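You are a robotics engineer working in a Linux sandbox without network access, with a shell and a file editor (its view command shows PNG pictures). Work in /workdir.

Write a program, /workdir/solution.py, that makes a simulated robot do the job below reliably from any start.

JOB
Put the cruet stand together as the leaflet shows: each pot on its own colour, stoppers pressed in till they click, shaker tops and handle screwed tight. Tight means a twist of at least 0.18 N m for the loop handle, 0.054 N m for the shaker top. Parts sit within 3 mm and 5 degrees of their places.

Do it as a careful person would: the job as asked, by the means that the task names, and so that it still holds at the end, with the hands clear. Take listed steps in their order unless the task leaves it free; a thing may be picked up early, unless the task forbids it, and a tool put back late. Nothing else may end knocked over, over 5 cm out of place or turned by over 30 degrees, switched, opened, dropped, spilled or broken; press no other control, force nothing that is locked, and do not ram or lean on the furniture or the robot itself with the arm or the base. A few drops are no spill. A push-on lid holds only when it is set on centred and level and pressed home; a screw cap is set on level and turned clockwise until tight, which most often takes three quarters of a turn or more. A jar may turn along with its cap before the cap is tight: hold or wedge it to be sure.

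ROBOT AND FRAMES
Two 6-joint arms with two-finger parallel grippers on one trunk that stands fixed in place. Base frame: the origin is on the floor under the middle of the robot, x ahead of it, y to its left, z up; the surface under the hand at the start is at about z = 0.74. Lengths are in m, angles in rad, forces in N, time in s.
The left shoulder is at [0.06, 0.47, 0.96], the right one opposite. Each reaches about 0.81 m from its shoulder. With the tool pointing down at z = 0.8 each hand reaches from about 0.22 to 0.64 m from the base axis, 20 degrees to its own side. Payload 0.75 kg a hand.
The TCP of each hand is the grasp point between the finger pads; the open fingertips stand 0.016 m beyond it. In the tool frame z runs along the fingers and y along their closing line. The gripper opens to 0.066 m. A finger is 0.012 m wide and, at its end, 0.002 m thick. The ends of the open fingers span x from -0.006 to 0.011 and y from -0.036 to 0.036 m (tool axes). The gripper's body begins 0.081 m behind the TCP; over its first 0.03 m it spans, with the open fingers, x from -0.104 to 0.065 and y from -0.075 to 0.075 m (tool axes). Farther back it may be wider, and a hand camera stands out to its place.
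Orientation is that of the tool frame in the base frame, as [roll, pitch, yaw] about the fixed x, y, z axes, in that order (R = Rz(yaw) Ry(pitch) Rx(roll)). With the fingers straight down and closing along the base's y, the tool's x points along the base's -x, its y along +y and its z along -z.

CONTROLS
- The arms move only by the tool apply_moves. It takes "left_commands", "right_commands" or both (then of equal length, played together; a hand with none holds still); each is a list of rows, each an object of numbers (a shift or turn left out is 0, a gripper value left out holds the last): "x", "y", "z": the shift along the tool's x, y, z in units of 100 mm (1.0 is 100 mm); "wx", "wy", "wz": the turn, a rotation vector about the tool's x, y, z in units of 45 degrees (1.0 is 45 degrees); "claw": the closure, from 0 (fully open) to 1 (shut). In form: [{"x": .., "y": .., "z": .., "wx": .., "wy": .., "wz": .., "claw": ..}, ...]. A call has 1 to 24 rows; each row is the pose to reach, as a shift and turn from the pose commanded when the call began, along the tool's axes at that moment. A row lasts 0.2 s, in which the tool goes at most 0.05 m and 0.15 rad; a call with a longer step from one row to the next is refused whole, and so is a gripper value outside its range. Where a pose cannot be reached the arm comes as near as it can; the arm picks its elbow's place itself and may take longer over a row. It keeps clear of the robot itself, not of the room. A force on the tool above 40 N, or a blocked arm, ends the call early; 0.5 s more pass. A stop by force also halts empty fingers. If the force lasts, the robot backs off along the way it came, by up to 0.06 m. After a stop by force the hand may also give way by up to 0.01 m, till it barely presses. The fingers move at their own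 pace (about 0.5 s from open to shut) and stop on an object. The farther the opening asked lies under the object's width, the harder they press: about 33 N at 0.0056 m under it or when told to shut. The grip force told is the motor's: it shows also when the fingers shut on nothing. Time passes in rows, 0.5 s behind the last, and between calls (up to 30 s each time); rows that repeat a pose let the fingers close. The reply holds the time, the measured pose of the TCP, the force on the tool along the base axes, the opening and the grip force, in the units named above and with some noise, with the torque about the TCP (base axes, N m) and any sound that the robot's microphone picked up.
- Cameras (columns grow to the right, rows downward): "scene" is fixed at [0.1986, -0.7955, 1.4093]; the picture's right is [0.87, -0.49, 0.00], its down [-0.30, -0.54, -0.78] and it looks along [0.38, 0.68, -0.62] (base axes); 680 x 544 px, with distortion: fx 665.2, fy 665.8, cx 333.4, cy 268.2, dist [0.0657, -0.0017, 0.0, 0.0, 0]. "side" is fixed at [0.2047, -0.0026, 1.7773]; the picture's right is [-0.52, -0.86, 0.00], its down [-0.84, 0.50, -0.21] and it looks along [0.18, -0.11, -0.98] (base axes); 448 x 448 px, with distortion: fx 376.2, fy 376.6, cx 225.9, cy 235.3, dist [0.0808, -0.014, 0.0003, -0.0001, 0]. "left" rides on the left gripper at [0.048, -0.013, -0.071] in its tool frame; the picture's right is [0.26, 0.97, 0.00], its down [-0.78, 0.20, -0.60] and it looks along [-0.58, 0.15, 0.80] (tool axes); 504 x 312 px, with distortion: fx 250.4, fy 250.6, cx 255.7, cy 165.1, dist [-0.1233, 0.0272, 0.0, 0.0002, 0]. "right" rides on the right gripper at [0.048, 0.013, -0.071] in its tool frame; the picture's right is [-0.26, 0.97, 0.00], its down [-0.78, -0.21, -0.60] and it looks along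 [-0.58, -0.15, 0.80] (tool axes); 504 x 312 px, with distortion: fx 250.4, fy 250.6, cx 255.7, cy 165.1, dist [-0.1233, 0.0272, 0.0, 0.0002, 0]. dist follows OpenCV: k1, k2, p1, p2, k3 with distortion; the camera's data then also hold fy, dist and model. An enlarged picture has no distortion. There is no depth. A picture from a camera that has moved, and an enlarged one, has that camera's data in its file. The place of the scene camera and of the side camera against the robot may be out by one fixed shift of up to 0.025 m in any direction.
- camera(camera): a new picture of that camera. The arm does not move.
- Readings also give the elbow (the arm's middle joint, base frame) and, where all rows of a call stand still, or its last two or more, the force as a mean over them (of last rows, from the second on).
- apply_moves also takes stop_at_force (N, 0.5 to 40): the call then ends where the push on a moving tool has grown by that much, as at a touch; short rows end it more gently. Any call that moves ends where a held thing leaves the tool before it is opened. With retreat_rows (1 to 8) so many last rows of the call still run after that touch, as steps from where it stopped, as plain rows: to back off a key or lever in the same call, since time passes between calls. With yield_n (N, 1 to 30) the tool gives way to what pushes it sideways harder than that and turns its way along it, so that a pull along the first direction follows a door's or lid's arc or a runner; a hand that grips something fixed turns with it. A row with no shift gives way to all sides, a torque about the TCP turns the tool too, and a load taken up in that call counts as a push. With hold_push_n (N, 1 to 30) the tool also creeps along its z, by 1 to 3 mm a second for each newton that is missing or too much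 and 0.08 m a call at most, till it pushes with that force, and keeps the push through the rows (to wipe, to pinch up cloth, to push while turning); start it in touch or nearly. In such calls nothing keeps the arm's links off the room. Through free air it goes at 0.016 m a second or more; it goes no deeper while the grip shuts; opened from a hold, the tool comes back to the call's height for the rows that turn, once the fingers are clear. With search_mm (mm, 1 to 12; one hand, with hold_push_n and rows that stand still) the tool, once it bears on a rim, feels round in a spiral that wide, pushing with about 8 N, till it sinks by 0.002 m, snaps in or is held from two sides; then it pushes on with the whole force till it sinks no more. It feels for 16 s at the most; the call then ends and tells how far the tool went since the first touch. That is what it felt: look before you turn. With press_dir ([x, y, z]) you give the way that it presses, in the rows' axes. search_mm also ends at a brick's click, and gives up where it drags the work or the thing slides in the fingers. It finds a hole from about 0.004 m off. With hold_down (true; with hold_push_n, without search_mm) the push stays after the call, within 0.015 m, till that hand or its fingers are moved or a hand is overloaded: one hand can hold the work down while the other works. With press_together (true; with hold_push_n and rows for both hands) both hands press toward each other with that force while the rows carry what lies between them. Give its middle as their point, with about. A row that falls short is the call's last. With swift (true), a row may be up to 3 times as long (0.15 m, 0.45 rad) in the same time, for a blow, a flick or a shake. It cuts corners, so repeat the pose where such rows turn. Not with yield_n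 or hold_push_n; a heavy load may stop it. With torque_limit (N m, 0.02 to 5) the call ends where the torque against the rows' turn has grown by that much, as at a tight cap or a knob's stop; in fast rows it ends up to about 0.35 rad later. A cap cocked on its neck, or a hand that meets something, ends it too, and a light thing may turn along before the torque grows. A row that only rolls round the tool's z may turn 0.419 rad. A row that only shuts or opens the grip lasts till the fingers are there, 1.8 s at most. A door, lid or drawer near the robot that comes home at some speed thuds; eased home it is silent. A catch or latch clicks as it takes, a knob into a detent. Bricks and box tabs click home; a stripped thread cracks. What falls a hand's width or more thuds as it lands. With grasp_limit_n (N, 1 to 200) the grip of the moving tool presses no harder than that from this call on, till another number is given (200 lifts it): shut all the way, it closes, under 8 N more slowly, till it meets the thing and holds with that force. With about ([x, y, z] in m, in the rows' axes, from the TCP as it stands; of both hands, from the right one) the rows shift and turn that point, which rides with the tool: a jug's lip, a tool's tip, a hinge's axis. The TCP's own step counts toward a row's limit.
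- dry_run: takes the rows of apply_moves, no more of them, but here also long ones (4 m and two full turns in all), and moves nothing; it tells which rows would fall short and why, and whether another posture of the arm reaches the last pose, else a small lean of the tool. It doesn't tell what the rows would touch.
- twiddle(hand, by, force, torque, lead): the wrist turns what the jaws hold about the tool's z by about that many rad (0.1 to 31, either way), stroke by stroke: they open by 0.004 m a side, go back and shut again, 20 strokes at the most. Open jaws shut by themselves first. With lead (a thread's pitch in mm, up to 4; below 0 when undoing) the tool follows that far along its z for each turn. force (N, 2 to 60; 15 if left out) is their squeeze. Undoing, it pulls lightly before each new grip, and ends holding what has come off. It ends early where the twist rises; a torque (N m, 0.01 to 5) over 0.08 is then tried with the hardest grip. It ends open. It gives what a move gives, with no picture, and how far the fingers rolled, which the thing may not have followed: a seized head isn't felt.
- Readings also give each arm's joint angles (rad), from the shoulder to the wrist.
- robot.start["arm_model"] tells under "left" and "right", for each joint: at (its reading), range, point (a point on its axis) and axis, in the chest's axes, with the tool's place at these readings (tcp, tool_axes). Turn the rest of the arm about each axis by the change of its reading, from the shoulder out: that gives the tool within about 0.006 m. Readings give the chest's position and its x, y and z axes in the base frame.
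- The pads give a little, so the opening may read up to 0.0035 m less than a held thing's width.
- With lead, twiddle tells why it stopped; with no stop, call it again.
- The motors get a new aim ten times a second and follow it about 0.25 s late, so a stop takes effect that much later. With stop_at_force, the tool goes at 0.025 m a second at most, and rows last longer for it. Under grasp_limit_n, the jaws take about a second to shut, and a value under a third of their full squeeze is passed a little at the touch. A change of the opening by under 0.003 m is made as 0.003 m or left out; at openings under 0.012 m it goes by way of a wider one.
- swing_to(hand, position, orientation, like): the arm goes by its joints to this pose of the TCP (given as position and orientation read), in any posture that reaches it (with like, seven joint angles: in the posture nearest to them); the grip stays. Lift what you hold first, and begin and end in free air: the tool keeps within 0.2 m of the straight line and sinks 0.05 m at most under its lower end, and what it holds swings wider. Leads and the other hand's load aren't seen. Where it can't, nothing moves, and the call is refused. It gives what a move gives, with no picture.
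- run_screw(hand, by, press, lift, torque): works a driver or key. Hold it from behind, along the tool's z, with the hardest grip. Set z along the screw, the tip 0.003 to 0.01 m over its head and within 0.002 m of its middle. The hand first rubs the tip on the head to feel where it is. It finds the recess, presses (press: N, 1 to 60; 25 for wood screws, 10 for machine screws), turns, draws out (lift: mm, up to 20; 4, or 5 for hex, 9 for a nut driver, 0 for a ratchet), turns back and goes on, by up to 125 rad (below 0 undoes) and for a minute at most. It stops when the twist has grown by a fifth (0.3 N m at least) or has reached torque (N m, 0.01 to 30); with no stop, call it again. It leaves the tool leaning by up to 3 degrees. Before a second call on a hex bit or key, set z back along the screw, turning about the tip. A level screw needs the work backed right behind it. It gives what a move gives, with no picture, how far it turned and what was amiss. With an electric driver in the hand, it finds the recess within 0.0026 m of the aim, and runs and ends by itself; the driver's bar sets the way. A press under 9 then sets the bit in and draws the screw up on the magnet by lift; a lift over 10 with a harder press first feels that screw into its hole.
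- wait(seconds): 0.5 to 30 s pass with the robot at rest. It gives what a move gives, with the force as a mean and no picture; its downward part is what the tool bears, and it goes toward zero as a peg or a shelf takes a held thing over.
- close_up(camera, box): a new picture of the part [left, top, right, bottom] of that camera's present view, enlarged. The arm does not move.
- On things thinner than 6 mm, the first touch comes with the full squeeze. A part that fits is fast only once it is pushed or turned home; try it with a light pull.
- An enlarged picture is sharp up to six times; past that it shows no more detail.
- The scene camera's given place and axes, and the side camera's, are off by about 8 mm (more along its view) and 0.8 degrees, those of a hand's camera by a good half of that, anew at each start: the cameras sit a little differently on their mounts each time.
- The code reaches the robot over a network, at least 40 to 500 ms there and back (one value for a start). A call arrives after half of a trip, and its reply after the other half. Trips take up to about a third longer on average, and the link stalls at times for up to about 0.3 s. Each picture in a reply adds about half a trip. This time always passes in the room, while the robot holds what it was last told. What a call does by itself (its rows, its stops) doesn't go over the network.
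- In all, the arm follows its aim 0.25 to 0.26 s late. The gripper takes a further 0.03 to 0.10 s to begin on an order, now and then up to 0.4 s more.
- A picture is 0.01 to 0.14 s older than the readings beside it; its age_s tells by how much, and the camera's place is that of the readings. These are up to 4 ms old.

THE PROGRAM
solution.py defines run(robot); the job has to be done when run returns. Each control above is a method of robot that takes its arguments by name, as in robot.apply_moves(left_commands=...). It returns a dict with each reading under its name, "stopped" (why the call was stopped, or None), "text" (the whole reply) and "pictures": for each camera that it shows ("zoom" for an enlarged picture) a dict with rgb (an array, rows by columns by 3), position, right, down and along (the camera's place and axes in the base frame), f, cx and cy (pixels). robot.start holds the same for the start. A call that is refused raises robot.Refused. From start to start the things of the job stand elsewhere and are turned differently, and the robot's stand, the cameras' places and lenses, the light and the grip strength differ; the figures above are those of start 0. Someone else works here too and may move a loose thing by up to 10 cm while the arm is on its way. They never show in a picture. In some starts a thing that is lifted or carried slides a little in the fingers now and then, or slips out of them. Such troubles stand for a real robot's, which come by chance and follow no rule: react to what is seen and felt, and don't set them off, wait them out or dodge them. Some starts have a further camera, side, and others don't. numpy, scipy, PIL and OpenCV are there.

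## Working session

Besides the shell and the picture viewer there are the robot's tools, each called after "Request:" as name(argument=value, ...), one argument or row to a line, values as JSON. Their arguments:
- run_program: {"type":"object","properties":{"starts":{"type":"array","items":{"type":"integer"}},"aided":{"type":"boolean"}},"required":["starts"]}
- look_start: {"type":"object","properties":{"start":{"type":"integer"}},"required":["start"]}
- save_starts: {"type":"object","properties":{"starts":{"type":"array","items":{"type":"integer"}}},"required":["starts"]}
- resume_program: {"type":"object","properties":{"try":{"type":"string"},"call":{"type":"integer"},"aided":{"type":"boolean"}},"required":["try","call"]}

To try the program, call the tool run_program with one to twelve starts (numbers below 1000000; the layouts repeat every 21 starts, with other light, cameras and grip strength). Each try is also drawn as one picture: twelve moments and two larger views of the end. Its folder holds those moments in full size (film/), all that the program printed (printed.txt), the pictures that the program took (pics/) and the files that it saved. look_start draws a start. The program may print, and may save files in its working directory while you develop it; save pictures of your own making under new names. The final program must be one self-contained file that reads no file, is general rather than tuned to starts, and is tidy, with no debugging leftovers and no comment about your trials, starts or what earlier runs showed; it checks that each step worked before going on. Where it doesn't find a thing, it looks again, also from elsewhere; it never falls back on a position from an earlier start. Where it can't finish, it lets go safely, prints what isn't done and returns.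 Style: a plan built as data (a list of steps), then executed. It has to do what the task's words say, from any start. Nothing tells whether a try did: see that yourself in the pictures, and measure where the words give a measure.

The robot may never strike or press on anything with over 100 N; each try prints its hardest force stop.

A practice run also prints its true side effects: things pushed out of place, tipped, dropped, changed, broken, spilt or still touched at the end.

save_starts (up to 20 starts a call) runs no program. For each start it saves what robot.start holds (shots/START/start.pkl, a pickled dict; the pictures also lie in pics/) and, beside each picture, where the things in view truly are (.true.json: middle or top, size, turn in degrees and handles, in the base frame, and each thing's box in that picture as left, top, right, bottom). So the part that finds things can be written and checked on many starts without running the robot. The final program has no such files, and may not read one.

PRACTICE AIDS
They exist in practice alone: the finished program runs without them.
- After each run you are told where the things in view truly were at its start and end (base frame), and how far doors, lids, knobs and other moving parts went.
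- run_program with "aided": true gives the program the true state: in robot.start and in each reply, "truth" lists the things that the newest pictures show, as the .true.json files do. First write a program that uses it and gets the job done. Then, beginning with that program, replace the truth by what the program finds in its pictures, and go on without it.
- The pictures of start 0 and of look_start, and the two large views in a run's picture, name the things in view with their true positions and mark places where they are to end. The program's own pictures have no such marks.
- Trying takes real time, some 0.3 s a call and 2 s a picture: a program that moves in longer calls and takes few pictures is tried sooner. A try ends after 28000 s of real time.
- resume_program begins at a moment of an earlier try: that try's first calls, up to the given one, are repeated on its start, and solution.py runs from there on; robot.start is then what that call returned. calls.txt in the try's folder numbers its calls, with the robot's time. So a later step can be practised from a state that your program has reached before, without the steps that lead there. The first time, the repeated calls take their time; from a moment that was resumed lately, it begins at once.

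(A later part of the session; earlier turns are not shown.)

```bash
cd /workdir; cat src/g_hands.py
```

```text
from f_scout import *

# Height at which each kind is gripped and its width there, in mm.
GRIP = {'base': (35, 8), 'collar': (20, 20), 'gallery': (16.5, 21), 'cruet': (100, 22), 'stopper': (25.5, 20),
        'shaker': (47.5, 36), 'top': (9.5, 36), 'crock': (47.5, 36), 'liner': (50, 36), 'lid': (20.5, 14),
        'handle': (80, 13)}
# Height, width, roll and tilts of further grips, good enough to get a thing out of a tight or a far spot.
ACROSS, REACHING = [tilt for tilt in range(-130, 131, 10) if abs(tilt) >= 50], (-70, -60, -50, 50, 60, 70)
ENDWISE = {kind: [(length / 2, length, roll, [90]) for roll in (90, -90)]
           for kind, length in (('collar', 30), ('stopper', 35), ('crock', 52), ('liner', 51), ('top', 20), ('lid', 27))}
MAKESHIFTS = {'base': [], 'gallery': [(*GRIP['gallery'], 0, REACHING)], 'top': [(*GRIP['top'], 0, ACROSS)],
              'collar': [(25, 20, 0, REACHING), (12, 20, 0, ACROSS)],
              'cruet': [(*GRIP['cruet'], 0, REACHING), (60, 42, 0, ACROSS), (25, 42, 0, ACROSS)],
              'stopper': [(*GRIP['stopper'], 0, ACROSS), (13, 21, 0, ACROSS)],
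              'shaker': [(57, 28.6, 0, REACHING), (35, 36, 0, ACROSS), (12, 36, 0, ACROSS)],
              'crock': [(*GRIP['crock'], 0, REACHING), (30, 36, 0, ACROSS), (10, 36, 0, ACROSS)],
              'liner': [(*GRIP['liner'], 0, REACHING), (28, 28.2, 0, ACROSS), (10, 28.2, 0, ACROSS)],
              'lid': [(*GRIP['lid'], 0, REACHING), (7.6, 36.2, 0, range(-170, 181, 10))],
              'handle': [(*GRIP['handle'], 0, ACROSS), (55, 15, 0, ACROSS), (LOOP_HEIGHT, 50, 0, ACROSS)]}
# Sideways offsets at which a part is offered to its place, in rounds of four with a fresh look before each.
PROBES = np.vstack([[(0, 0, 0)] + [around(i, radius) for i in range(first, 6, 2)]
                    for radius in (2.2, 3.5) for first in (0, 1)]) * MM
FINGERTIPS = 0.016
GOOD = 0.72
Grasp = collections.namedtuple('Grasp', 'arm tool point width')


def grip_point(thing):
    return GRIP[thing.kind][0] * MM * EZ


def seen(thing, support):
    """Whether a fit can be believed; the outline of a small thing more easily finds some edges by chance."""
    return support > (0.3 if thing.shape.radius > 0.06 else 0.42)


class Grasps:
    """The tool poses in which a kind can be gripped, in its own frame, by way and by azimuth round its axis."""

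    def __init__(self, kind):
        ways = [(*GRIP[kind], 0, tilt, depth, True) for tilt in range(-170, 181, 10) for depth in (7, 3.5)]
        ways += [(*grip, tilt, depth, False) for *grip, tilts in MAKESHIFTS[kind] + ENDWISE.get(kind, [])
                 for tilt in tilts for depth in (5, 0.5)]
        heights, widths, rolls, tilts, depths, final = (np.array(column) for column in zip(*ways))
        self.points, self.widths = heights[:, None] * MM * EZ, widths * MM
        self.tools = (tool_pose(self.points[:, None], AZIMUTHS, tilts[:, None] * DEG, rolls[:, None] * DEG)
                      @ pose((-1.2 * MM, 0, -FINGERTIPS) + depths[:, None, None] * MM * EZ))
        self.usable = np.array([room(carry(tools, hand_skin(width + 2 * MM)[0]), 0, SHAPES[kind].solids, 2 * MM) > -0.5 * MM
                                for tools, width in zip(self.tools, self.widths)])
        # Grips that are shallow, slanted, or leave the camera looking along the table, are less exact.
        self.awkward = ((7 - depths) / 4 + (tilts / 70) ** 2 + np.clip((np.abs(tilts + 35) - 40) / 25, 0, 1.7) ** 2)[:, None]
        self.awkward += 1.0 * ~final[:, None]
        # With the camera underneath, it cannot see the place that the part is to go to.
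        self.unfit = np.where(final, (tilts > 35) * (25 if kind == 'handle' else 6), np.inf)[:, None]


GRASPS = {kind: Grasps(kind) for kind in GRIP}


def skew(tools):
    """What it costs that the fingers do not shut on a level line; infinite where they are far off it or point up."""
    slope = np.abs(tools[..., 2, 1])
    return np.where((tools[..., 2, 2] < 0.05) & (slope < 0.62), (slope > 0.2) * (5 + 10 * slope ** 2), np.inf)


def cheapest(cost):
    return np.unravel_index(cost.argmin(), cost.shape)


def apart(A, B, shape):
    """How far any part of the shape moves between two poses."""
    return np.linalg.norm(carry(A, shape.core) - carry(B, shape.core), axis=-1).max()


def settled(T, shape):
    """T, or the pose at rest on the table if that is as good as the same."""
    flat = level(T, shape)
    return flat if apart(flat, T, shape) < 2.5 * MM else T


def pillar(place, radius):
    return rod((*(1000 * place[:2]), 0), (*(1000 * place[:2]), 1000), 1000 * radius)


def toward(T, other, distance):
    return pose(distance * unit((other - T)[:3, 3])) @ T


class Hands(Scout):
    """Picking things up and putting them down."""

    def handling(self, thing, T, opening, rise=0.03, without=()):
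        """What it costs each arm to have its fingers round the thing at T, by way and azimuth."""
        grasps = GRASPS[thing.kind]
        tools, space = T @ grasps.tools, self.space(thing, *without)
        cost = np.full((2,) + grasps.usable.shape, np.inf)
        for width in set(grasps.widths):
            usable = grasps.usable & np.isfinite(skew(tools)) & (grasps.widths == width)[:, None]
            for k, arm in enumerate(self.arms):
                cost[k][usable] = burden(arm, tools[usable], width + opening, space, rise)
        return cost + skew(tools)

    def choose(self, thing, cost):
        grasps, (side, way, azimuth) = GRASPS[thing.kind], cheapest(cost)
        thing.stuck = np.isinf(cost.min())
        if thing.stuck:
            raise Trouble('no hand can take the %s and move it as it has to be moved' % thing.name)
        return Grasp(self.arms[side], grasps.tools[way, azimuth], grasps.points[way], grasps.widths[way])

    def stops(self, thing, near, keep_out=()):
        """For each way that the thing can rest, poses on free parts of the table, the nearest ones first."""
        rests = sorted(thing.shape.rests(), key=lambda rest: abs(lean(rest) - lean(thing.pose)))
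        for rest in [rest for rest in rests if lies(rest) or thing.kind not in LYING]:
            x, y, _ = np.abs(carry(rest, thing.shape.points)).T
            radius = y.max() if lies(rest) else np.hypot(x, y).max()
            turns = np.arange(8) * np.pi / 4 if lies(rest) else np.array([heading(thing.pose[:3, 0])])
            places, chosen = self.table(radius), []
            frames = pose(places[:, None], turns[:, None] * EZ)
            posts = carry(frames, block(np.linspace(-1e3, 1e3, 4) * (x.max() - radius), (0,), (5, 25)))
            free = room(posts, radius, np.vstack([self.solids(thing), *keep_out]), radius + 0.05)
            free[outside(self.field, posts).max(-1) > -radius] = 0
            cost = np.where(free.max(1) > 0.012, np.linalg.norm(places - near, axis=1) - 3 * free.max(1), np.inf)
            while len(chosen) < 8 and np.isfinite(cost).any():
                chosen.append(cost.argmin())
                cost[np.linalg.norm(places - places[chosen[-1]], axis=1) < 0.055] = np.inf
            yield frames[chosen][free[chosen] > 0.012] @ rest

    def plan(self, thing, goal, keep_out=()):
        """The first leg of the cheapest way to the goal: its grasp, and the stop on the table, if any.

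        With no goal, the thing only has to get out of the way."""
        grasps = GRASPS[thing.kind]

        def leg(picks, puts, keyed=False):
            return picks + (puts if keyed else puts.min(2, keepdims=True)) + grasps.awkward

        start = self.handling(thing, thing.pose, 0.008)
        if goal is None:
            end, best, near = np.zeros(start.shape), start + np.inf, thing.middle
        else:
            end = self.handling(thing, goal, 0.006, thing.entry + 0.02) + grasps.unfit
            near = (0.38, 0.3 * goal[1, 3], TABLE)
            best = np.minimum(leg(start, end) + 1.5 * (thing.kind == 'gallery'), leg(start, end, True))
        log('plan', thing.name, 'direct %.1f' % best.min(), 'pick %.1f put %.1f' % (start.min(), end.min()))
        stop = None
        if best.min() > 6.5 and np.isfinite(start).any() and np.isfinite(end).any():
            for stops in self.stops(thing, near, keep_out):
                for T in stops:
                    there = self.handling(thing, T, 0.012)
                    cost = leg(start, there, thing.kind == 'handle') + 3.5 + min(leg(there, end).min(), 20 + 5 * lean(T))
                    if cost.min() < best.min():
                        best, stop = cost, T
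                if best.min() < 15:
                    break
            log('  staged %.1f' % best.min(), stop is not None and stop[:3, 3])
        return self.choose(thing, best), stop

    def match(self, view, thing, poses, doubt, reach):
        """The thing's best fit in a picture, within reach of one of these poses; the first one is the likeliest."""
        others, fits = self.others(view.arm, thing), []
        for shape in guises(thing):
            for T in [poses[0]] + [T for _, T in slide(view, shape, poses, doubt, reach, others)[:4 + len(poses) // 4]]:
                rough = Fit(view, shape, T, doubt, others, reach=2.5 * MM)
                fits.append(Fit(view, shape, rough.pose, doubt, others, T, MM))
                fits[-1].shape = shape  # dev
        fullest = max(fit.share for fit in fits) + 0.01
        return max(fits, key=lambda fit: fit.support * (fit.share / fullest) ** 0.5)

    def measure(self, arm, thing, shifts, turns, farthest=0.018):
        """Fit a thing in a close picture, looking farther afield if it is not just where it should be."""
        view, middle, T = self.photo(arm, thing.skin, 0.01), pose(thing.middle), thing.pose
        doubt = leeway(T, middle, shifts, turns)
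        fit = self.match(view, thing, [T], doubt, min(6 * MM, farthest))
        if fit.support < GOOD:
            yaws = np.zeros(1) if thing.shape.round and not lies(T) else np.arange(-18, 19, 3) * DEG
            far = self.match(view, thing, [T, *(middle @ spin(EZ, yaws) @ np.linalg.inv(middle) @ T)], doubt, farthest)
            log('    far %.2f after %.2f' % (far.support, fit.support))
            if far.support > fit.support + 0.08:
                fit = far
        fit.pose = self.vetted([view], thing, fit.pose)
        self.note(view, thing, fit.pose, fit.shape, prior=T, how='measure', sup=fit.support, share=fit.share, args=(shifts, turns))  # dev
        log('measure', thing.name, 'sup %.2f share %.2f' % (fit.support, fit.share), 'P' * fit.shape.shiny, (carry(fit.pose, thing.shape.middle[None])[0] - thing.middle) * 1e3, gap_between(thing.pose, fit.pose)[3:] / DEG)
        return fit

    def review(self, arm, point, *skip):
        """Make sure that the loose things in sight round this point are still where they were."""
        view = self.wide(arm)
        seen = []  # dev
        for thing in self.standing(*skip):
            if not thing.fitted and np.linalg.norm(thing.middle - point) < 0.13 + thing.shape.radius:
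                doubt = leeway(thing.pose, pose(thing.middle), (3, 3, 1), (1, 1, 3))
                if view.clear(view.project(thing.skin)).mean() > 0.6:
                    fit = self.match(view, thing, [thing.pose], doubt, 5 * MM)
                    seen.append('%s %.2f/%.1f' % (thing.name, fit.support, fit.share))  # dev
                    if fit.share > 0.6 and fit.support < 0.17:
                        self.note(view, thing, fit.pose, fit.shape); log('review', *seen)  # dev
                        raise Lost(thing)
        log('review', *seen)

    def backed_off(self, arm, tool):
        """The tool drawn back along its fingers, or more steeply where something stands behind it."""
        ways = np.array([length * unit(steep * EZ - tool[:3, 2]) for steep, length in
                         ((0, 0.06), (0, 0.042), (0.5, 0.06), (0.5, 0.042), (0, 0.025), (2, 0.06), (9, 0.03))])
        tools = pose(ways[:, None] * np.array([0.2, 0.4, 0.7, 1])[:, None]) @ tool
        skin, keep = hand_skin(arm.gap)
        clearance = room(carry(tools, skin), keep, self.solids()).min(1)
        clearance -= 0.1 * (room(carry(tools[:, -1], skin), keep, ROBOT) < 0)
        clearance -= 0.1 * (ease(arm.solve(tools[:, -1])) < -0.03)
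        return tools[(clearance >= min(-MM, clearance.max())).argmax(), -1]

    def take(self, thing, grasp):
        """Look at the thing from close by and shut the fingers on it; returns whether that grasp was still open."""
        def opening():
            gaps = grasp.width + np.array([16, 12, 8]) * MM
            costs = np.array([burden(arm, (thing.pose @ grasp.tool)[None], gap, self.space(thing))[0] for gap in gaps])
            return gaps[(costs + (0, 0.5, 1.2)).argmin()] if np.isfinite(costs).any() else None

        arm, lying, expected = grasp.arm, lies(thing.pose), thing.pose
        self.attempt = expected @ grasp.tool
        self.make_way(arm)
        arm.jaws(opening() or grasp.width + 0.008)
        self.go(arm, arm.solve(self.backed_off(arm, self.attempt)))
        fit = self.measure(arm, thing, (3, 3, 1 if lying else 0.7), (2, 2, 6) if lying else (0.3, 0.3, 2))
        if not seen(thing, fit.support):
            raise Lost(thing)
        thing.pose = settled(fit.pose, thing.shape)
        self.review(arm, thing.middle, thing)
        gap, tool = opening(), thing.pose @ grasp.tool @ pose(-arm.pads)
        if gap is None or apart(expected, thing.pose, thing.shape) > 0.012:
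            log('  grasp closed')
            return False
        if abs(gap - arm.gap) > 3 * MM:
            arm.jaws(gap)
        near = toward(tool, self.backed_off(arm, tool), 0.016)
        arm.line(near)
        miss = arm.settle(near, 0.01 * EZ, 2 * MM, 2)
        if np.linalg.norm(miss) < 7 * MM:
            arm.line(tool, step=0.01)
            miss = (tool - arm.tool)[:3, 3]
        if np.linalg.norm(miss) < 8 * MM:
            miss = arm.settle(tool, 0.01 * EZ, 1.2 * MM, 2)
        if np.linalg.norm(miss * (1, 1, 0.75)) > 4 * MM:
            log('miss', miss * 1e3, arm.force)
            arm.line(self.backed_off(arm, arm.tool))
            raise Trouble('the fingers do not get round the %s' % thing.name)
        arm.jaws(0)
        hold = np.linalg.inv(arm.tool) @ thing.pose
        point = carry(hold, grasp.point[None])[0]
        log('take', thing.name, arm.side, 'miss', miss * 1e3, 'gap %.1f of %.0f' % (arm.gap * 1e3, gap * 1e3), 'at', point * 1e3, 'tilt %.0f' % (180 - lean(grasp.tool) / DEG), 'q', (arm.q / DEG).round(), arm.force)
        if not -4.5 * MM < arm.gap - grasp.width < 2 * MM:
            arm.jaws(gap)
            arm.line(self.backed_off(arm, arm.tool))
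            raise Lost(thing)
        # The pads centre the thing between them and lay its axis along their faces, or square to them.
        axis = hold[:3, 2]
        laid = unit(axis * ((1, 0, 1) if abs(axis[1]) < 0.7 else EY))
        arm.pinch = point * (1, 0, 1) + arm.pads
        arm.hold = pose(arm.pinch, np.cross(axis, laid)) @ pose(-point) @ hold
        arm.load, arm.grasp, arm.source = thing, grasp, thing.pose
        return True

    def in_hand(self, arm):
        """See how the held thing sits between the fingers; it may have slid or swung."""
        thing = arm.load
        view = self.photo(arm, carry(arm.tool @ arm.hold, thing.shape.skin), 8 * MM)
        T, pinch = view.tool @ arm.hold, view.tool @ pose(arm.pinch)
        doubt = leeway(T, pinch, (1.5, 1.2, 1.5), (0.8, 2, 0.8)) + leeway(T, T, 0, (0, 0, 3))
        fit = self.match(view, thing, [T], doubt, 4 * MM)
        log('in_hand', thing.name, 'sup %.2f share %.2f' % (fit.support, fit.share), (fit.pose - T)[:3, 3] * 1e3, gap_between(T, fit.pose)[3:] / DEG)
        if fit.support < GOOD:
            swings = pinch @ spin(EY, np.arange(-32, 33, 4) * DEG) @ np.linalg.inv(pinch) @ T
            shifts = pose(np.array([0, 4, 8, 12])[:, None, None] * MM * unit(pinch[:3, 3] - view.eye))
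            slid = self.match(view, thing, [T, *(shifts @ swings).reshape(-1, 4, 4)], doubt, 0.014)
            log('    slid', 'sup %.2f share %.2f' % (slid.support, slid.share), (slid.pose - T)[:3, 3] * 1e3, gap_between(T, slid.pose)[3:] / DEG)
            if slid.support > fit.support + 0.06:
                fit = slid
        self.note(view, thing, fit.pose, fit.shape, prior=T, how='in_hand', sup=fit.support, share=fit.share)  # dev
        if seen(thing, fit.support):
            expected, found = (np.linalg.inv(view.frame) @ [T, fit.pose] @ np.linalg.inv(T) @ pinch)[:, :3, 3]
            if fit.support > 0.6:
                arm.biases.append((carry(arm.mount, found[None])[0, 1], arm.bias[1] + expected[2] - found[2]))
            arm.hold = arm.mount @ np.linalg.inv(view.frame) @ self.vetted([view], thing, fit.pose)
            log('    bias', arm.side, arm.bias * 1e3)
        thing.pose = view.tool @ arm.hold

    def turned(self, arm, seat, entry=0):
        """The seat, turned about its own axis as suits the way the thing is held; None where no turn does."""
        thing = arm.load
        angles = AZIMUTHS[::18] if thing.kind == 'handle' and lies(seat) else AZIMUTHS
        seats = seat @ spin(EZ, angles)
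        tools = raised(seats @ np.linalg.inv(arm.hold), (3 + self.failures) * MM)
        cost = burden(arm, tools, arm.grasp.width + 0.006, self.space(), entry + 0.02)
        cost += np.minimum(skew(tools), 30)
        if thing.kind == 'gallery':
            cost += 1.5 * (angles > 0) + 0.3 * np.abs(wrap(angles))
        return seats[cost.argmin()] if np.isfinite(cost).any() else None

    def go_over(self, arm, tool):
        qs = arm.solve(raised(tool, np.array([0.05, 0.035, 0.02])))
        self.go(arm, qs[np.append(ease(qs[:-1]) > -0.05, True).argmax()])

    def hover(self, arm, seat, entry=0):
        """Bring the held thing over the seat and look at it; returns the turn with which it is to be set down."""
        for _ in range(3):
            hold, T = arm.hold, self.turned(arm, seat, entry)
            if T is None:
                raise Trouble('the %s cannot be set down the way it is held' % arm.load.name)
            self.attempt = T @ np.linalg.inv(hold)
            self.go_over(arm, raised(self.attempt, entry))
            self.in_hand(arm)
            if apart(hold, arm.hold, arm.load.shape) < 5 * MM:
                break
        return np.linalg.inv(seat) @ T

    def set_down(self, arm, stop):
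        thing = arm.load
        stop = stop @ self.hover(arm, stop)
        goal = stop @ np.linalg.inv(arm.hold)
        arm.line(raised(goal, 0.007))
        arm.line(raised(goal, -0.003), step=0.004)
        T = arm.tool @ arm.hold
        fit = self.let_go(arm, raised(T, (stop - T)[2, 3]))
        if not seen(thing, fit.support):
            raise Lost(thing)
        thing.pose = settled(fit.pose, thing.shape)

    def let_go(self, arm, T):
        """Open the fingers on the thing at T, draw back, and fit it where it has stayed."""
        thing, arm.load = arm.load, None
        thing.pose = T
        arm.relax()
        arm.jaws(arm.grasp.width + 0.008)
        back = self.backed_off(arm, arm.tool)
        arm.line(toward(arm.tool, back, 0.012), step=0.006)
        arm.line(back)
        return self.measure(arm, thing, (3, 3, 1.5), (2, 2, 6))

    def fetch(self, thing, goal, keep_out=()):
        """Get the thing into a hand that can bring it to goal, by way of the table if need be."""
        for _ in range(6):
            grasp, stop = self.plan(thing, goal, keep_out)
            if self.take(thing, grasp):
                grasp.arm.lift(0.02, 0.01)
                if stop is not None:
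                    self.set_down(grasp.arm, stop)
                if stop is None or goal is None:
                    return grasp.arm
        raise Trouble('the %s cannot be brought to its place' % thing.name)

    def make_room(self, thing, keep_out=()):
        """Move neighbours away for as long as they keep every hand from the thing."""
        def cost(*without):
            return self.handling(thing, thing.pose, 0.008, without=without).min()

        for _ in range(3):
            near = [other for other in self.standing(thing) if other.host and not (other.fitted or other.stuck)
                    and np.linalg.norm(other.middle - thing.middle) < 0.13 + other.shape.radius]
            if np.isfinite(cost()) or np.isinf(cost(*near)):
                return
            other = min(near, key=lambda other: (cost(other), np.linalg.norm(other.middle - thing.middle)))
            log('make room for', thing.name, other.name)
            self.fetch(other, None, [*keep_out, pillar(thing.middle, 0.07)])

    def put_away(self, arm):
        """Set the held thing back where it was taken from, or else on a free part of the table."""
        thing = arm.load
        thing.pose = arm.source
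        back = [arm.source] if thing.middle[2] < TABLE + thing.shape.middle[2] + 0.01 else []
        for stops in [back, *self.stops(thing, arm.tool[:3, 3])]:
            for stop in stops:
                if self.turned(arm, stop) is not None:
                    return self.set_down(arm, stop)
        raise Trouble('there is no place to put the %s down' % thing.name)

    def peephole(self, arm, landmark, points, enough):
        """The least step aside after which neither the held thing nor anything else hides too many of the points."""
        load, others = arm.load.shape, self.others(None, landmark)
        steps = MM * np.array([(0, 0, 0)] + [np.add(around(i, radius), (0, 0, lift)) for i in range(6) for radius, lift in
                                             ((20, 0), (20, 25), (40, 0), (40, 25), (60, 10), (60, -45))])
        tools, merits = pose(steps) @ arm.tool, -4 * np.linalg.norm(steps, axis=1)
        free = np.isfinite(burden(arm, tools, arm.gap, self.space(), 0))
        free &= room(carry(tools @ arm.hold, load.skin), 0, self.solids()) > 0.01
        for k in np.flatnonzero(free | ~steps.any(1)):
            lens = View(arm.first_picture, arm, arm.solve(tools[k]) - arm.offset)
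            shown = lens.shows(points) & lens.unhidden(points, others + [(load, tools[k] @ arm.hold)])
            merits[k] += 0.8 * min(1, shown.mean() / enough)
        log('peephole', steps[merits.argmax()] * 1e3, '%.2f from %.2f' % (merits.max(), merits[0]))
        return steps[merits.argmax()]

    def sight(self, arm, guide):
        """Take a fresh look at what the held thing is to go onto, if this hand's camera can get it in view."""
        stand = self.things['gallery'] if self.things['gallery'].fitted else self.base
        if guide.kind in ('base', 'gallery'):
            landmark, points, enough, farthest = stand, stand.skin, 0.33, 0.018
        else:
            mouth = guide.skin[:, 2] > guide.skin[:, 2].max() - 0.008
            landmark, points, enough, farthest = guide, guide.skin[mouth], 0.8, 0.006
        start, step = arm.q, self.peephole(arm, landmark, points, enough)
        if step.any():
            self.go(arm, arm.solve(pose(step) @ arm.tool))
        fit = self.measure(arm, landmark, (1.5, 1.5, 0.7), (0.3, 0.3, 2) if landmark is stand else 1, farthest)
        if fit.share > 0.2:
            if fit.support < 0.42 or lean(fit.pose) > 1:
                raise Lost(landmark)
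            T = plumb(fit.pose, grip_point(landmark), landmark.pose[2, 3])
            if landmark is stand:
                self.shift_stand(pose((T - self.base.pose)[:3, 3] * (1, 1, 0)) @ self.base.pose)
            landmark.pose = T
        if step.any():
            self.go(arm, start)

    def insert(self, arm):
        """Lower the held thing into its place, feeling for the way in; returns its seat and how far it is above."""
        thing, bite, entered = arm.load, min(arm.load.entry, 0.008), False
        for count, probe in enumerate(PROBES):
            if entered or count % 4 == 0:
                turn = self.hover(arm, thing.seat, thing.entry)
                self.sight(arm, thing.guide)
            aim, foot = pose(probe) @ thing.mouth @ turn @ np.linalg.inv(arm.hold), arm.hold[:3, 3]
            arm.line(raised(aim, 0.012))
            arm.settle(raised(aim, 0.01), foot, 1.5 * MM, 2)
            arm.lift((aim - arm.tool)[2, 3] + 0.004, 0.004)
            arm.settle(raised(aim, 0.003), foot, 1 * MM, 5)
            aim = raised(arm.tool, (aim - arm.tool)[2, 3])
            log('probe', probe * 1e3, 'from', (arm.tool @ arm.hold - thing.mouth)[:3, 3] * 1e3)
            entered = self.lower(arm, raised(aim, -bite), 0.4 * bite, (3,)) < max(0.6 * bite, 2.2 * MM)
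            log('  at', (arm.tool @ arm.hold - thing.mouth)[:3, 3] * 1e3, arm.force)
            if entered:
                shift = (thing.seat - (thing.mouth + arm.tool @ arm.hold) / 2)[:3, 3] * (1, 1, 0)
                left = self.lower(arm, pose(shift) @ raised(aim, -thing.entry), 2.5 * MM, (8, 11, 14))
                log('  down', (arm.tool @ arm.hold - thing.seat)[:3, 3] * 1e3, arm.force)
                if left < 0.008:
                    return thing.seat @ turn, left
            arm.relax()
            arm.line(raised(aim, 0.006), step=0.008)
        raise Lost(thing.guide)

    def lower(self, arm, goal, within, pushes):
        """Go down to goal, never aiming far below the tool, and push it home; returns how far it stays above."""
        left = (arm.tool - goal)[2, 3]
        while left > 0.012:
            stopped = arm.line(raised(goal, left - 0.011), step=0.008, pressed=True)
            before, left = left, (arm.tool - goal)[2, 3]
            if stopped or before - left < 2.5 * MM:
                return left
        arm.line(raised(goal, -1.5 * MM), step=0.004, pressed=True)
        for newtons in pushes:
            if within < (arm.tool - goal)[2, 3] < 0.009:
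                arm.press(goal, newtons)
                log('    push', newtons, (arm.tool - goal)[:3, 3] * 1e3, arm.force)
        return (arm.tool - goal)[2, 3]
```

```bash
cd /workdir; cat src/h_job.py
```

```text
from g_hands import *

# ------------------------------------------------------------------- the job

POTS = ('oil cruet', 'vinegar cruet', 'sauce cruet', 'salt shaker', 'pepper shaker', 'crock')
# What each part sits on, what guides it in, the height of its foot there and the length of its way in, in mm.
SEATS = {'collar': ('base', 'base', 12, 62), 'gallery': ('base', 'base', 42, 32),
         **{name: ('base', 'gallery', 12, 37.5) for name in POTS},
         **{sort + ' stopper': (sort + ' cruet', sort + ' cruet', 98, 10) for sort in ('oil', 'vinegar', 'sauce')},
         'first top': ('salt shaker', 'salt shaker', 58, 3), 'second top': ('pepper shaker', 'pepper shaker', 58, 3),
         'liner': ('crock', 'crock', 10, 42), 'lid': ('liner', 'liner', 44.6, 6.4), 'handle': ('base', 'base', 68, 6)}
# The TCP's height over the part's foot when it is tight and when it is just set on, the shut and the open gap,
# how far the part sinks and in how many turns, the push on it, the twist that is asked for, and over how many
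# steps of the wrist that twist has to show.
Thread = collections.namedtuple('Thread', 'heights width gap sink turns push twist steps')
THREADS = {'top': Thread((21 * MM, 17 * MM), 34.5 * MM, 44 * MM, 5.4 * MM, 1.5, 14, 0.054, 7),
           'handle': Thread((147 * MM, 147 * MM), 7 * MM, OPEN, 6 * MM, 4, 6, 0.18, 1)}
WRIST_STEP = 15 * DEG
BASE_RADIUS = 0.0855
TRIES = 7

PLAN = [('find', 'base'), ('station', 'base'),
        ('fit', 'collar'),
        ('fit', 'gallery'), ('align', 'gallery'),
        ('fit', 'oil cruet'), ('fit', 'vinegar cruet'), ('fit', 'sauce cruet'),
        ('fit', 'oil stopper'), ('click', 'oil stopper'),
        ('fit', 'vinegar stopper'), ('click', 'vinegar stopper'),
        ('fit', 'sauce stopper'), ('click', 'sauce stopper'),
        ('fit', 'salt shaker'), ('fit', 'pepper shaker'),
        ('fit', 'first top'), ('screw', 'first top'), ('fit', 'second top'), ('screw', 'second top'),
        ('fit', 'crock'), ('fit', 'liner'), ('fit', 'lid'),
        ('fit', 'handle'), ('screw', 'handle')]


def lane_gap(start, ends, points):
    """How near the points come to the base's rim as it slides from start to each of the ends."""
    way, points = (ends - start)[:, None, :2], (points - start)[:, :2]
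    share = np.clip((points * way).sum(-1) / ((way * way).sum(-1) + 1e-9), 0, 1)
    return np.linalg.norm(points - share[..., None] * way, axis=2).min(1) - BASE_RADIUS


class Job(Hands):
    """The steps of the plan. Each one does nothing where its work is done, and raises Trouble where it fails."""

    def __init__(self, robot):
        super().__init__(robot)
        self.surveyed = False
        for name, (host, guide, height, entry) in SEATS.items():
            thing = self.things[name]
            well = around(WELLS.index(thing.colour)) if name in POTS else 0
            thing.host, thing.guide = self.things[host], self.things[guide]
            thing.socket, thing.entry = (well + height * EZ) * MM, entry * MM

    def find(self, base):
        if not self.surveyed:
            self.survey()
            self.surveyed = True

    def station(self, base):
        """Slide the base to where an upright hand reaches all that has to be screwed."""
        for _ in range(16):
            start = base.pose[:3, 3]
            if self.things['collar'].fitted or self.reach(start[None], [0])[0] > 0.2:
                return
            goal, blockers = self.berth()
            if blockers:
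                lane = [pillar(place, BASE_RADIUS + 0.005) for place in np.linspace(start, goal, 10)]
                self.make_room(blockers[0], lane)
                self.fetch(blockers[0], None, lane)
            else:
                self.drag(goal)
        raise Trouble('the base does not come within reach')

    def reach(self, places, turns):
        """How easily an upright hand gets over the shakers and the handle, with the base at each of the places."""
        points = [self.things[name].socket + 0.11 * EZ for name in ('salt shaker', 'pepper shaker')] + [0.23 * EZ]
        points = carry(pose(places[:, None], (heading(self.base.pose[:3, 0]) + np.array(turns))[:, None] * EZ), np.array(points))
        eases = [ease(arm.solve(tool_pose(points, heading(points - arm.shoulder)))) for arm in self.arms]
        return np.max(eases, 0).min((1, 2))

    def berth(self):
        """The best place for the base, and the things that stand in the way there."""
        start, places = self.base.pose[:3, 3], self.table(0.08)
        farther = np.max([np.linalg.norm((places - arm.shoulder)[:, :2], axis=1) for arm in self.arms], 0)
        cost = (3 * np.linalg.norm(places - start, axis=1) + 12 * np.maximum(farther - 0.62, 0)
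                + 400 * np.maximum(0.32 - self.reach(places, (-0.4, 0, 0.4)), 0))
        blocked = {}
        for thing in self.standing(self.base):
            gap = lane_gap(start, places, thing.skin)
            blocked[thing] = gap < min(0.012, lane_gap(start, start[None], thing.skin)[0] - MM)
            bother = {'rest': np.inf, 'gallery': 3, 'handle': 2}.get(thing.kind, 1.2) + 100 * thing.stuck
            cost += np.where(blocked[thing], bother, 0.5 * np.exp(-np.abs(gap) / 0.015))
        if not np.isfinite(cost).any():
            raise Trouble('there is no room for the base')
        best = cost.argmin()
        log('berth', start, places[best], 'cost %.1f' % cost[best], [thing.name for thing in blocked if blocked[thing][best]])
        return places[best], [thing for thing in blocked if blocked[thing][best]]

    def drag(self, goal):
        """Pull the base along the table by its post; it is too heavy to be lifted."""
        base = self.base
        shifts = pose(np.linspace(0, 1, 5)[:, None] * (goal - base.pose[:3, 3]))
        cost = np.max([self.handling(base, shift @ base.pose, 0.012) for shift in shifts], 0)
        grasp = self.choose(base, cost + 3 * GRASPS['base'].awkward)
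        log('drag cost %.1f' % cost.min())
        arm = grasp.arm
        if self.take(base, grasp):
            aim = end = pose((goal - base.pose[:3, 3]) * (1, 1, 0) + 3 * MM * EZ) @ arm.tool
            for attempt in range(5):
                stopped = arm.line(aim, step=0.006, pressed=attempt > 0, rest=3)
                short = (end - arm.tool)[:3, 3] * (1, 1, 0)
                log('  drag', (end - arm.tool)[:3, 3] * 1e3, arm.force, arm.gap * 1e3)
                if stopped or np.linalg.norm(short) < 4 * MM:
                    break
                if np.linalg.norm(short + (aim - end)[:3, 3]) < 0.025:
                    aim = pose(short) @ aim
            self.free_base(arm)

    def free_base(self, arm):
        base, arm.load = self.base, None
        base.pose = level(arm.tool @ arm.hold, base.shape)
        arm.relax()
        arm.jaws(0.024)
        arm.line(self.backed_off(arm, arm.tool))
        self.find_base()

    def fit(self, thing):
        """Put a part into its place, and see that it sits there."""
        if thing.fitted:
            return
        self.make_room(thing)
        arm = self.fetch(thing, thing.seat)
        snaps = arm.snaps
        seat, left = self.insert(arm)
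        fit = self.let_go(arm, seat)
        thing.fast = thing.kind == 'stopper' and arm.snaps > snaps
        T = fit.pose if seen(thing, fit.support) else seat
        if not (thing.fast or left < 3.5 * MM and seen(thing, fit.support) and self.sits(thing, T)):
            T, support = self.inspect(thing, (0, 6 * MM))
            if not seen(thing, support):
                raise Lost(thing)
            if not self.sits(thing, T):
                thing.pose = T
                raise Trouble('the %s does not sit in its place' % thing.name)
        thing.pose, thing.fitted = plumb(T, grip_point(thing), seat[2, 3]), True

    def sits(self, thing, T):
        off = (T - thing.seat)[:3, 3]
        log('sits', thing.name, off * 1e3, '%.1f' % (lean(T) / DEG))
        return np.linalg.norm(off[:2]) < 4.5 * MM and abs(off[2] - 0.7 * MM) < 3 * MM and lean(T) < 4.5 * DEG

    def align(self, gallery):
        """Turn the gallery on the post till its rings stand over their wells."""
        if any(self.things[name].fitted for name in POTS):
            return
        for _ in range(6):
            angle = gap_between(gallery.pose, gallery.seat)[5]
            log('align', angle / DEG)
            if abs(angle) < 1.5 * DEG:
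                return
            start = self.handling(gallery, gallery.pose, 0.012) + 3 * GRASPS['gallery'].awkward
            for share in (1, 0.5, 0.25):
                turns = spin(EZ, np.linspace(0, share * angle, 5)[1:])
                cost = start + np.max([self.handling(gallery, gallery.pose @ turn, 0.006) for turn in turns], 0)
                if cost.min() < 8:
                    break
            grasp = self.choose(gallery, cost)
            arm, goal = grasp.arm, gallery.pose @ turns[-1]
            if self.take(gallery, grasp):
                angle = gap_between(gallery.pose, goal)[5]
                turns = spin(EZ, np.linspace(0, angle, int(abs(angle) / 0.1) + 2)[1:])
                arm.follow(arm.solve(gallery.pose @ turns @ np.linalg.inv(gallery.pose) @ arm.tool), 0.01)
                fit = self.let_go(arm, gallery.pose @ spin(EZ, gap_between(gallery.pose, arm.tool @ arm.hold)[5]))
                if not seen(gallery, fit.support):
                    raise Lost(gallery)
                gallery.pose = plumb(fit.pose, grip_point(gallery), gallery.seat[2, 3])
        raise Trouble('the gallery does not line up with the wells')

    def click(self, stopper):
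        """Press a stopper home with the shut fingertips, harder and harder till it is heard to snap in."""
        if stopper.fast:
            return
        if self.failures:
            stopper.pose = plumb(self.inspect(stopper)[0], grip_point(stopper), stopper.pose[2, 3])
        tilts = np.arange(-30, 31, 10)[:, None] * DEG
        crown = stopper.pose[:3, 3] + 2 * stopper.shape.middle
        tools = tool_pose(crown, AZIMUTHS, tilts) @ pose((-2 * MM, 0, -FINGERTIPS))
        cost = np.array([burden(arm, tools, 0, self.space(stopper)) + (tilts / 0.2) ** 2 for arm in self.arms])
        if not np.isfinite(cost).any():
            raise Trouble('no hand gets over the %s' % stopper.name)
        side, way, azimuth = cheapest(cost)
        arm, goal = self.arms[side], tools[way, azimuth]
        self.attempt = goal
        self.make_way(arm)
        arm.jaws(0)
        self.go(arm, arm.solve(raised(goal, 0.025)))
        snaps = arm.snaps
        arm.line(raised(goal, 0.008))
        arm.settle(raised(goal, 0.005), FINGERTIPS * EZ, 1.2 * MM, 2)
        arm.line(raised(goal, -0.002), step=0.004)
        for newtons in range(8, 50, 5):
            stopped = arm.press(goal, newtons)
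            log('  press', newtons, gap_between(goal, arm.tool) / np.repeat([MM, DEG], 3), arm.force)
            if arm.snaps > snaps or stopped or np.linalg.norm((goal - arm.tool)[:3, 3]) > 8 * MM:
                break
        arm.relax()
        arm.line(raised(goal, 0.03))
        stopper.fast = arm.snaps > snaps
        if not stopper.fast:
            raise Trouble('the %s has not clicked' % stopper.name)

    def sweep(self, thing, point):
        """The arm, and the longest run of its joint angles, in which the open hand can turn round the thing."""
        tools, runs = tool_pose(point, np.arange(72) * 5 * DEG), []
        for arm in self.arms:
            qs = arm.solve(tools)
            free = np.isfinite(burden(arm, tools, THREADS[thing.kind].gap + 2 * MM, self.space(thing), 0.015))
            order = qs[:, 5].argsort()
            labels, count = ndimage.label((free & (np.abs(qs[:, 5]) < 2.6))[order])
            runs += [(arm, qs[order][labels == k + 1]) for k in range(count)]
        if not any(len(qs) > 6 for _, qs in runs):
            raise Trouble('no hand has room to turn the %s' % thing.name)
        return max(runs, key=lambda run: len(run[1]) + 10 * min(ease(run[1]).max(), 0.4))

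    def screw(self, thing):
        """Turn a part clockwise, stroke by stroke, till the wrist feels the twist and the part is seen to be down."""
        if thing.fast:
            return
        thread = THREADS[thing.kind]
        bottom = thing.seat[2, 3] - thread.sink
        arm, qs = self.sweep(thing, np.append(thing.pose[:2, 3], bottom + thread.heights[0]))
        centre, (low, high) = arm.place(qs[0] * (1, 1, 1, 1, 1, 0)), qs[[0, -1], 5]
        log('sweep', arm.side, qs[0] / DEG, high / DEG)
        self.make_way(arm)
        arm.jaws(thread.gap)
        self.go_over(arm, arm.place(qs[0]))
        fit = self.measure(arm, thing, (2, 2, 1.5), (1.5, 1.5, 6), 8 * MM)
        if seen(thing, fit.support - 0.08):
            thing.pose = plumb(fit.pose, grip_point(thing), thing.pose[2, 3])
            centre[:2, 3] = thing.pose[:2, 3]
        idle, twists = arm.idle_twist(), []
        for _ in range(int((thread.turns + 3) * 2 * np.pi / min(high - low, np.pi))):
            start, foot = low, thing.pose[2, 3]
            if thing.kind == 'handle':
                start += (heading(centre[:3, 1]) - heading(thing.pose[:3, 0]) - low) % np.pi
            height = foot + np.interp(foot - bottom, (0, thread.sink), thread.heights)
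            goal = raised(centre, height - centre[2, 3]) @ spin(EZ, start)
            arm.roll(start - arm.q[5], 0.4)
            if not twists:
                arm.line(raised(goal, 0.018))
                arm.settle(raised(goal, 0.018), 0.01 * EZ, 1.5 * MM, 2)
            arm.line(goal, step=0.008)
            arm.settle(goal, 0.01 * EZ, 1.2 * MM)
            tight = self.stroke(arm, thing, high, idle, twists)
            foot -= (arm.q[5] - start) / (2 * np.pi) * thread.sink / thread.turns
            thing.pose = pose((*thing.pose[:2, 3], max(foot, bottom)), heading(arm.tool[:3, 1]) * EZ)
            if tight:
                break
        arm.lift(0.03)
        thing.pose = plumb(thing.pose, np.zeros(3), bottom)
        T, support = self.inspect(thing, (0, thread.sink))
        if not seen(thing, support):
            raise Lost(thing)
        thing.pose = plumb(T, grip_point(thing), np.clip(T[2, 3], bottom, bottom + thread.sink))
        thing.fast = tight and T[2, 3] - bottom < 0.6 * thread.sink
        if not thing.fast:
            raise Trouble('the %s is not screwed tight' % thing.name)

    def stroke(self, arm, thing, end, idle, twists):
        """Grip, bear down and turn the wrist to end; returns whether the part has become tight."""
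        thread, goal, tight, push = THREADS[thing.kind], arm.tool, False, 0
        arm.jaws(0)
        gripped = abs(arm.gap - thread.width) < 3.5 * MM
        while gripped and arm.force[2] < thread.push - 2 and push < thread.push + 6:
            push += min(thread.push - arm.force[2], 8)
            arm.press(goal, push)
        first = len(twists); log('stroke gap %.1f push %.1f' % (arm.gap * 1e3, push), (arm.tool - goal)[:3, 3] * 1e3, arm.force)  # dev
        while gripped and not tight and arm.q[5] < end - 4 * DEG:
            gripped = not arm.roll(min(end - arm.q[5], WRIST_STEP), 0.1)
            twists.append(arm.twist - idle)
            tight = len(twists) >= thread.steps and np.mean(twists[-thread.steps:]) > 1.6 * thread.twist
        log('   idle %.2f' % idle, np.array(twists[first:]), (arm.tool - goal)[:3, 3] * 1e3, arm.force, 'gap %.1f' % (arm.gap * 1e3))
        arm.relax()
        arm.jaws(thread.gap)
        if not gripped:
            arm.lift(0.03)
            raise Lost(thing)
        return tight

    def recover(self, trouble):
        """Get the hands free, and find again what has gone astray."""
        for arm in self.arms:
            arm.relax()
            if arm.load is self.base:
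                self.free_base(arm)
            elif arm.load and arm.load.fitted:
                self.let_go(arm, arm.load.pose)
            elif arm.load:
                arm.jaws(0)
                self.put_away(arm)
            else:
                arm.jaws(arm.gap + 0.006)
        if isinstance(trouble, Lost):
            self.relocate(trouble.thing)

    def relocate(self, thing):
        """Find the stand anew if the thing is part of it; any other thing is marked as missing."""
        if thing is self.base or thing.fitted:
            self.find_base()
        if thing.fitted:
            T, support = self.inspect(thing)
            if lean(T) > 1:
                thing.pose, thing.fitted = T, False
            elif seen(thing, support):
                thing.pose = plumb(T, grip_point(thing), thing.pose[2, 3])
        elif thing is not self.base:
            self.clue, thing.pose, thing.strayed = thing.middle, None, True

    def carry_out(self, plan):
        """Work through the steps, going back over the earlier ones after each trouble; returns what is left, and why."""
        reached, trouble = 0, None
        while self.failures < TRIES:
            try:
                if trouble:
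                    self.recover(trouble)
                if self.surveyed and self.missing():
                    self.search([self.clue], fallen=True)
                    self.widen()
                for index, (action, name) in enumerate(plan):
                    if index > reached:
                        reached, self.failures, self.shunned = index, 0, []
                        log('==', action, name); self.checkpoint()  # dev
                    getattr(self, action)(self.things[name])
                return [], None
            except (Trouble, self.robot.Refused) as error:
                log('TROUBLE', repr(error))
                trouble, self.failures = error, self.failures + 1
                self.shunned.append(self.attempt)
        return plan[reached:], trouble

    def checkpoint(self): pass  # dev

    def withdraw(self):
        """Put down what is held, and bring both hands clear."""
        for action in (self.recover, *[lambda _, arm=arm: self.park(arm) for arm in self.arms]):
            try:
                action(None)
            except (Trouble, self.robot.Refused) as error:
                print('While withdrawing:', error)


def run(robot):
    job = Job(robot)
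    left, trouble = job.carry_out(PLAN)
    job.withdraw()
    if left:
        print('Stopped, because %s. Not done: %s.' % (trouble, ', '.join('%s %s' % step for step in left)))
    else:
        print('The cruet stand is put together.')
```

```bash
cd /workdir; cat dev/harness.py dev/build.py dev/ed.py; cat dev/fits.py | head -60; cat tmp/t22.py tmp/t24.py
```

```text
"""dev wrapper of the job: logging, recording, checkpoints"""
import sys,os; sys.path[:0]=['/workdir/src','/workdir/dev']
from h_job import *; from rec import Rec
import pickle,time,traceback
np.set_printoptions(precision=2,suppress=True,linewidth=260)
START=int(os.getcwd().split('start')[-1].split('_')[0]) if 'start' in os.getcwd() else -1
REC=[]; _f=[]
def _log(*a):
    _f or _f.append(open('log.txt','a')); print('[%d %.0f]'%(REC[0].n,REC[0].clock),*a,file=_f[0],flush=True)
def _strip(b,r):
    b.robot=r
    for a in b.arms: a.robot=r
    for t in b.things.values(): t.shape=SHAPES[t.kind] if r else None
def checkpoint(b):
    r=b.robot; _strip(b,None)
    try: pickle.dump(b,open(f'state_{r.n}.pkl','wb'))
    finally: _strip(b,r)
def restore(run,n,robot=None):
    import glob
    b=pickle.load(open(glob.glob(f'/workdir/runs/{run}/state_{n}.pkl')[0],'rb')); _strip(b,robot or type('R',(),dict(Refused=KeyError,n=0,note=lambda *a,**k:0)))
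    for a in b.arms: a.biases=[x for x in getattr(a,'biases',[]) if np.ndim(x)]
    for t in b.things.values(): t.__dict__.setdefault("strayed",False)
    b.__dict__.setdefault("spread",np.vstack([t.skin for t in b.standing()]))
    return b
Job.checkpoint=checkpoint
def main(robot,resume=None,plan=PLAN,before=None):
    r=Rec(robot); REC[:]=[r]; LOG[:]=[_log]; t0=time.time()
    if resume: r.n=resume[1]; log('RESUME',r.n); job=restore(f'{resume[0]}_start{START}',resume[1],r)
    else: job=Job(r)
    try:
        before and before(job)
        left,trouble=job.carry_out(plan); job.withdraw()
        print('LEFT %s because %s'%(left[0],trouble) if left else 'DONE','calls',r.n,'clock %.0f real %.0f cpu %.0f rss %d'%(r.clock,time.time()-t0,time.process_time(),__import__('resource').getrusage(0).ru_maxrss/1024))
    except Exception:
        log(traceback.format_exc()); print(traceback.format_exc()[-500:])
    for l in open('log.txt'):
        if 'TROUBLE' in l: print(l.strip()[:130])
def views_of(run,a,b):
    """job as at the last state before call a, and the views of calls a..b"""
    import glob,rec
    n=max(k for k in (int(f.split('_')[-1][:-4]) for f in glob.glob(f'/workdir/runs/{run}/state_*.pkl')) if k<=a)
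    j=restore(run,n); out=[]; txt=open(f'/workdir/runs/{run}/log.txt').read(); i=int(txt.split('RESUME ')[1].split()[0]) if 'RESUME' in txt else 0
    j.__dict__.setdefault('shunned',[])
    for arm in j.arms: arm.__dict__.setdefault('biases',[])
    for name,k,r in rec.read(run):
        if name in('note','start') or 'refused' in r: continue
        i+=1
        if i>b: break
        if 'left_position' in r:
            for arm in j.arms: arm.read(r)
        if i>=a and name in('camera','close_up'):
            j.robot.n=i; out.append(View(list(rec.unpack(r)['pictures'].values())[0],j.arms[k['camera']=='right']))
    return j,out
class Dropper(Job):
    """drops each listed thing once, a little after it was taken"""
    def take(s,thing,g):
        r=super().take(thing,g)
        if r and thing.name in s.todrop and not thing.fitted:
            s.todrop.remove(thing.name); arm=g.arm; u=s.rng.uniform; h=u(.035,.075)
            up=raised(arm.tool,h); a=u(0,7); tipped=pose(up[:3,3],np.array([np.cos(a),np.sin(a),0])*u(.15,.6))@pose(-up[:3,3])@up
            arm.lift(.02,.01); arm.line(up)
            if np.isfinite(burden(arm,tipped[None],arm.gap+.01,s.space(),0)[0]): arm.line(tipped)
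            arm.load=None; thing.pose=arm.tool@arm.hold; log('DROP',thing.name,thing.middle*1e3,'%.0f'%(lean(thing.pose)/DEG))
            arm.jaws(g.width+.008); arm.lift(.04); arm.jaws(0); raise Lost(thing)
        return r
def drops(robot,names,skip=('screw','click')):
    r=Rec(robot); REC[:]=[r]; LOG[:]=[_log]; t0=time.time(); job=Dropper(r); job.todrop=set(names); job.rng=np.random.default_rng(START)
    plan=[p for p in PLAN if p[0] not in skip]; import h_job; h_job.TRIES=5; done=[]
    try:
        while True:
            job.failures=0; left,trouble=job.carry_out(plan)
            if not left: break
            print('FAILED',left[0],trouble,r.n); log('FAILED',left[0],trouble)
            if left[0][1] in('base','collar','gallery'): break
            try: job.recover(None)
            except Trouble: break
            gone={left[0][1]}|{t.name for t in job.missing()}
            for _ in range(2): gone|={t.name for t in job.things.values() if t.guide and t.guide.name in gone}
            plan=[p for p in plan if p[1] not in gone]
            for t in job.missing(): del job.things[t.name]
        job.withdraw(); print('END calls',r.n,'real %.0f'%(time.time()-t0))
    except Exception:
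        log(traceback.format_exc()); print(traceback.format_exc()[-500:])
"""build.py [dev] : write solution.py"""
import sys,glob,re
if sys.argv[1:]==['dev']:
    open('/workdir/solution.py','w').write("import sys; sys.path[:0]=['/workdir/dev']\nimport harness\ndef run(robot): harness.main(robot)\n"); sys.exit()
out=[]
for f in sorted(glob.glob('/workdir/src/*.py')):
    s=open(f).read()
    s=re.sub(r'LOG = \[\]\n\n\ndef log\(\*a\):\n.*\n','',s)
    keep=[l for l in s.split('\n') if not re.match(r'from [a-z]_\w+ import \*',l) and not l.strip().startswith('log(') and not l.rstrip().endswith('# dev')]
    out.append('\n'.join(keep).strip('\n'))
s='\n\n\n'.join(out)+'\n'
s=re.sub(r'\n{4,}','\n\n\n',s); s=re.sub(r'\n{3,}(?= +(def|@))','\n\n',s)
open(sys.argv[1] if sys.argv[1:] else '/workdir/solution.py','w').write(s); print(len(s.split('\n')),'lines')
def sub(path, old, new):
    s=open(path).read(); assert s.count(old)==1,(path,old,s.count(old)); open(path,'w').write(s.replace(old,new))
def between(path, a, b, new):
    s=open(path).read(); assert s.count(a)==1,(path,a,s.count(a)); i=s.index(a); j=s.index(b,i) if b else len(s); open(path,'w').write(s[:i]+new+s[j:])
A,B,C,D,E,F,S,G,H=('/workdir/src/%s.py'%n for n in 'a_math b_arm c_shape d_view e_plan f_bench f_scout g_hands h_job'.split())
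"""fits.py run sel... : montage of logged fits; sel = name part, or call range a:b"""
from dv import *; from f_bench import KIT
KINDS={n:k for n,k,c in KIT}
def fits(run):
    L=rec.read(run); out=[]; pics={}; n=0
    for l in L:
        if l[0]=='note':
            if l[1]['tag']=='fit': out.append(l[1])
        elif l[0]!='start' and 'refused' not in l[2]:
            n+=1
            if l[2].get('pictures') and l[0] in('close_up','camera'): pics[n]=l[2]
    n0=0
    if out and out[0]['pic'] not in pics:
        import glob; n0=int(open(glob.glob(f'/workdir/runs/{run}/log.txt')[0]).read().split('RESUME ')[1].split()[0])
    return [(f,pics[f['pic']-n0]) for f in out]
def view_of(n,pic):
    p=list(rec.unpack(pic)['pictures'].values())[0]; a=Arm.__new__(Arm); a.robot=a.load=None; a.biases=[]; a.side=n['side']; a.errors=n['errors']; a.reading=n['q']; a.gap=n['gap']; a.told_mount=n['told']
    return View(p,a,n['q'])
def select(F,sel):
    idx=[]
    for s in sel:
        if s[0].isdigit():
            a,b=(s.split(':')*2)[:2]; idx+=[i for i,(n,p) in enumerate(F) if int(a)<=n['pic']<=int(b)]
        else: idx+=[i for i,(n,p) in enumerate(F) if s in n['name']]
    return idx
if __name__=='__main__':
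    ims=[];lab=[]; F=None
    for arg in sys.argv[1:]:
        if re:=__import__('re').match(r'\d{3}_',arg): run=arg; F=fits(run); continue
        for i in select(F,[arg]):
            n,pic=F[i]; v=view_of(n,pic); sh=SHAPES[KINDS[n['name']]]; sh=sh.polished() if n.get('shiny') else sh
            ims.append(draw(v,[(sh,n['pose'])],1,[(SHAPES[k],T) for k,T in n['others']])); lab.append('%s %d %s'%(run[9:],n['pic'],n['name']))
    ims=ims[:16]; mont(ims,2 if len(ims)<5 else 3 if len(ims)<10 else 4,'tmp/m.png',lab,scale=1 if len(ims)<10 else .78)
import sys; sys.path[:0]=['/workdir/dev']
from fits import *; from g_hands import *
import collections
R=collections.defaultdict(list)
for run in sys.argv[1:]:
    for n,pic in fits(run):
        kind=KINDS[n['name']]
        if kind in('base','gallery','collar','handle') or n.get('how') not in('measure','in_hand'): continue
        v=view_of(n,pic); t=Thing(n['name'],kind,'metal'); T=n['pose']; others=[(SHAPES[k],P) for k,P in n['others']]
        h=Hands.__new__(Hands); h.others=lambda *a:others
        mid=pose(carry(T,t.shape.middle[None])[0]); out=[]
        for P in (T,T@pose(2*t.shape.middle,np.pi*EY)):
            f=h.match(v,t,[P],leeway(P,mid,(3,3,1),(2,2,6)),4*MM); out+=[f.support,f.length]
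        R[kind].append((out[0]-.45)*out[1]-(out[2]-.45)*out[3])
        if R[kind][-1]<8 or kind=='crock': print(run,n['pic'],n['name'],n['how'],'%.2f %d | %.2f %d | %.0f'%(*out,R[kind][-1]))
for k,v in R.items(): print(k,len(v),np.percentile(v,[0,10,50,90]).round())
import sys; sys.path[:0]=['/workdir/dev']
from fits import *; from g_hands import *
F=fits('029_start37'); ims=[];lab=[]
for n,pic in F:
    if n['pic']==706:
        v=view_of(n,pic); sh=SHAPES['stopper']; T=n['prior']; others=[(SHAPES[k],P) for k,P in n['others']]
        pinch=v.tool@pose(carry(np.linalg.inv(v.tool)@T,np.array([[0,0,.0255]]))[0]); print(np.linalg.inv(v.tool)@pinch)
        doubt = leeway(T, pinch, (1.5, 1.2, 1.5), (0.8, 2, 0.8)) + leeway(T, T, 0, (0, 0, 3))
        ims.append(draw(v,[(sh,T)])); lab.append('prior')
        for a in (-30,-20,-12,-6,0,6,12):
            P=pinch@spin(EY,a*DEG)@np.linalg.inv(pinch)@T
            s,P=slide(v,sh,[P],doubt,6*MM,others)[0]
            f=Fit(v,sh,Fit(v,sh,P,doubt,others).pose,doubt,others,P,MM); print(a,'%.2f sup %.2f len %d share %.2f'%(s,f.support,f.length,f.share),gap_between(T,f.pose)/np.repeat([MM,DEG],3))
            ims.append(draw(v,[(sh,f.pose)])); lab.append(str(a))
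        ims.append(v.rgb[:,:,::-1].copy()); lab.append('')
mont(ims,3,'tmp/m.png',lab)
```

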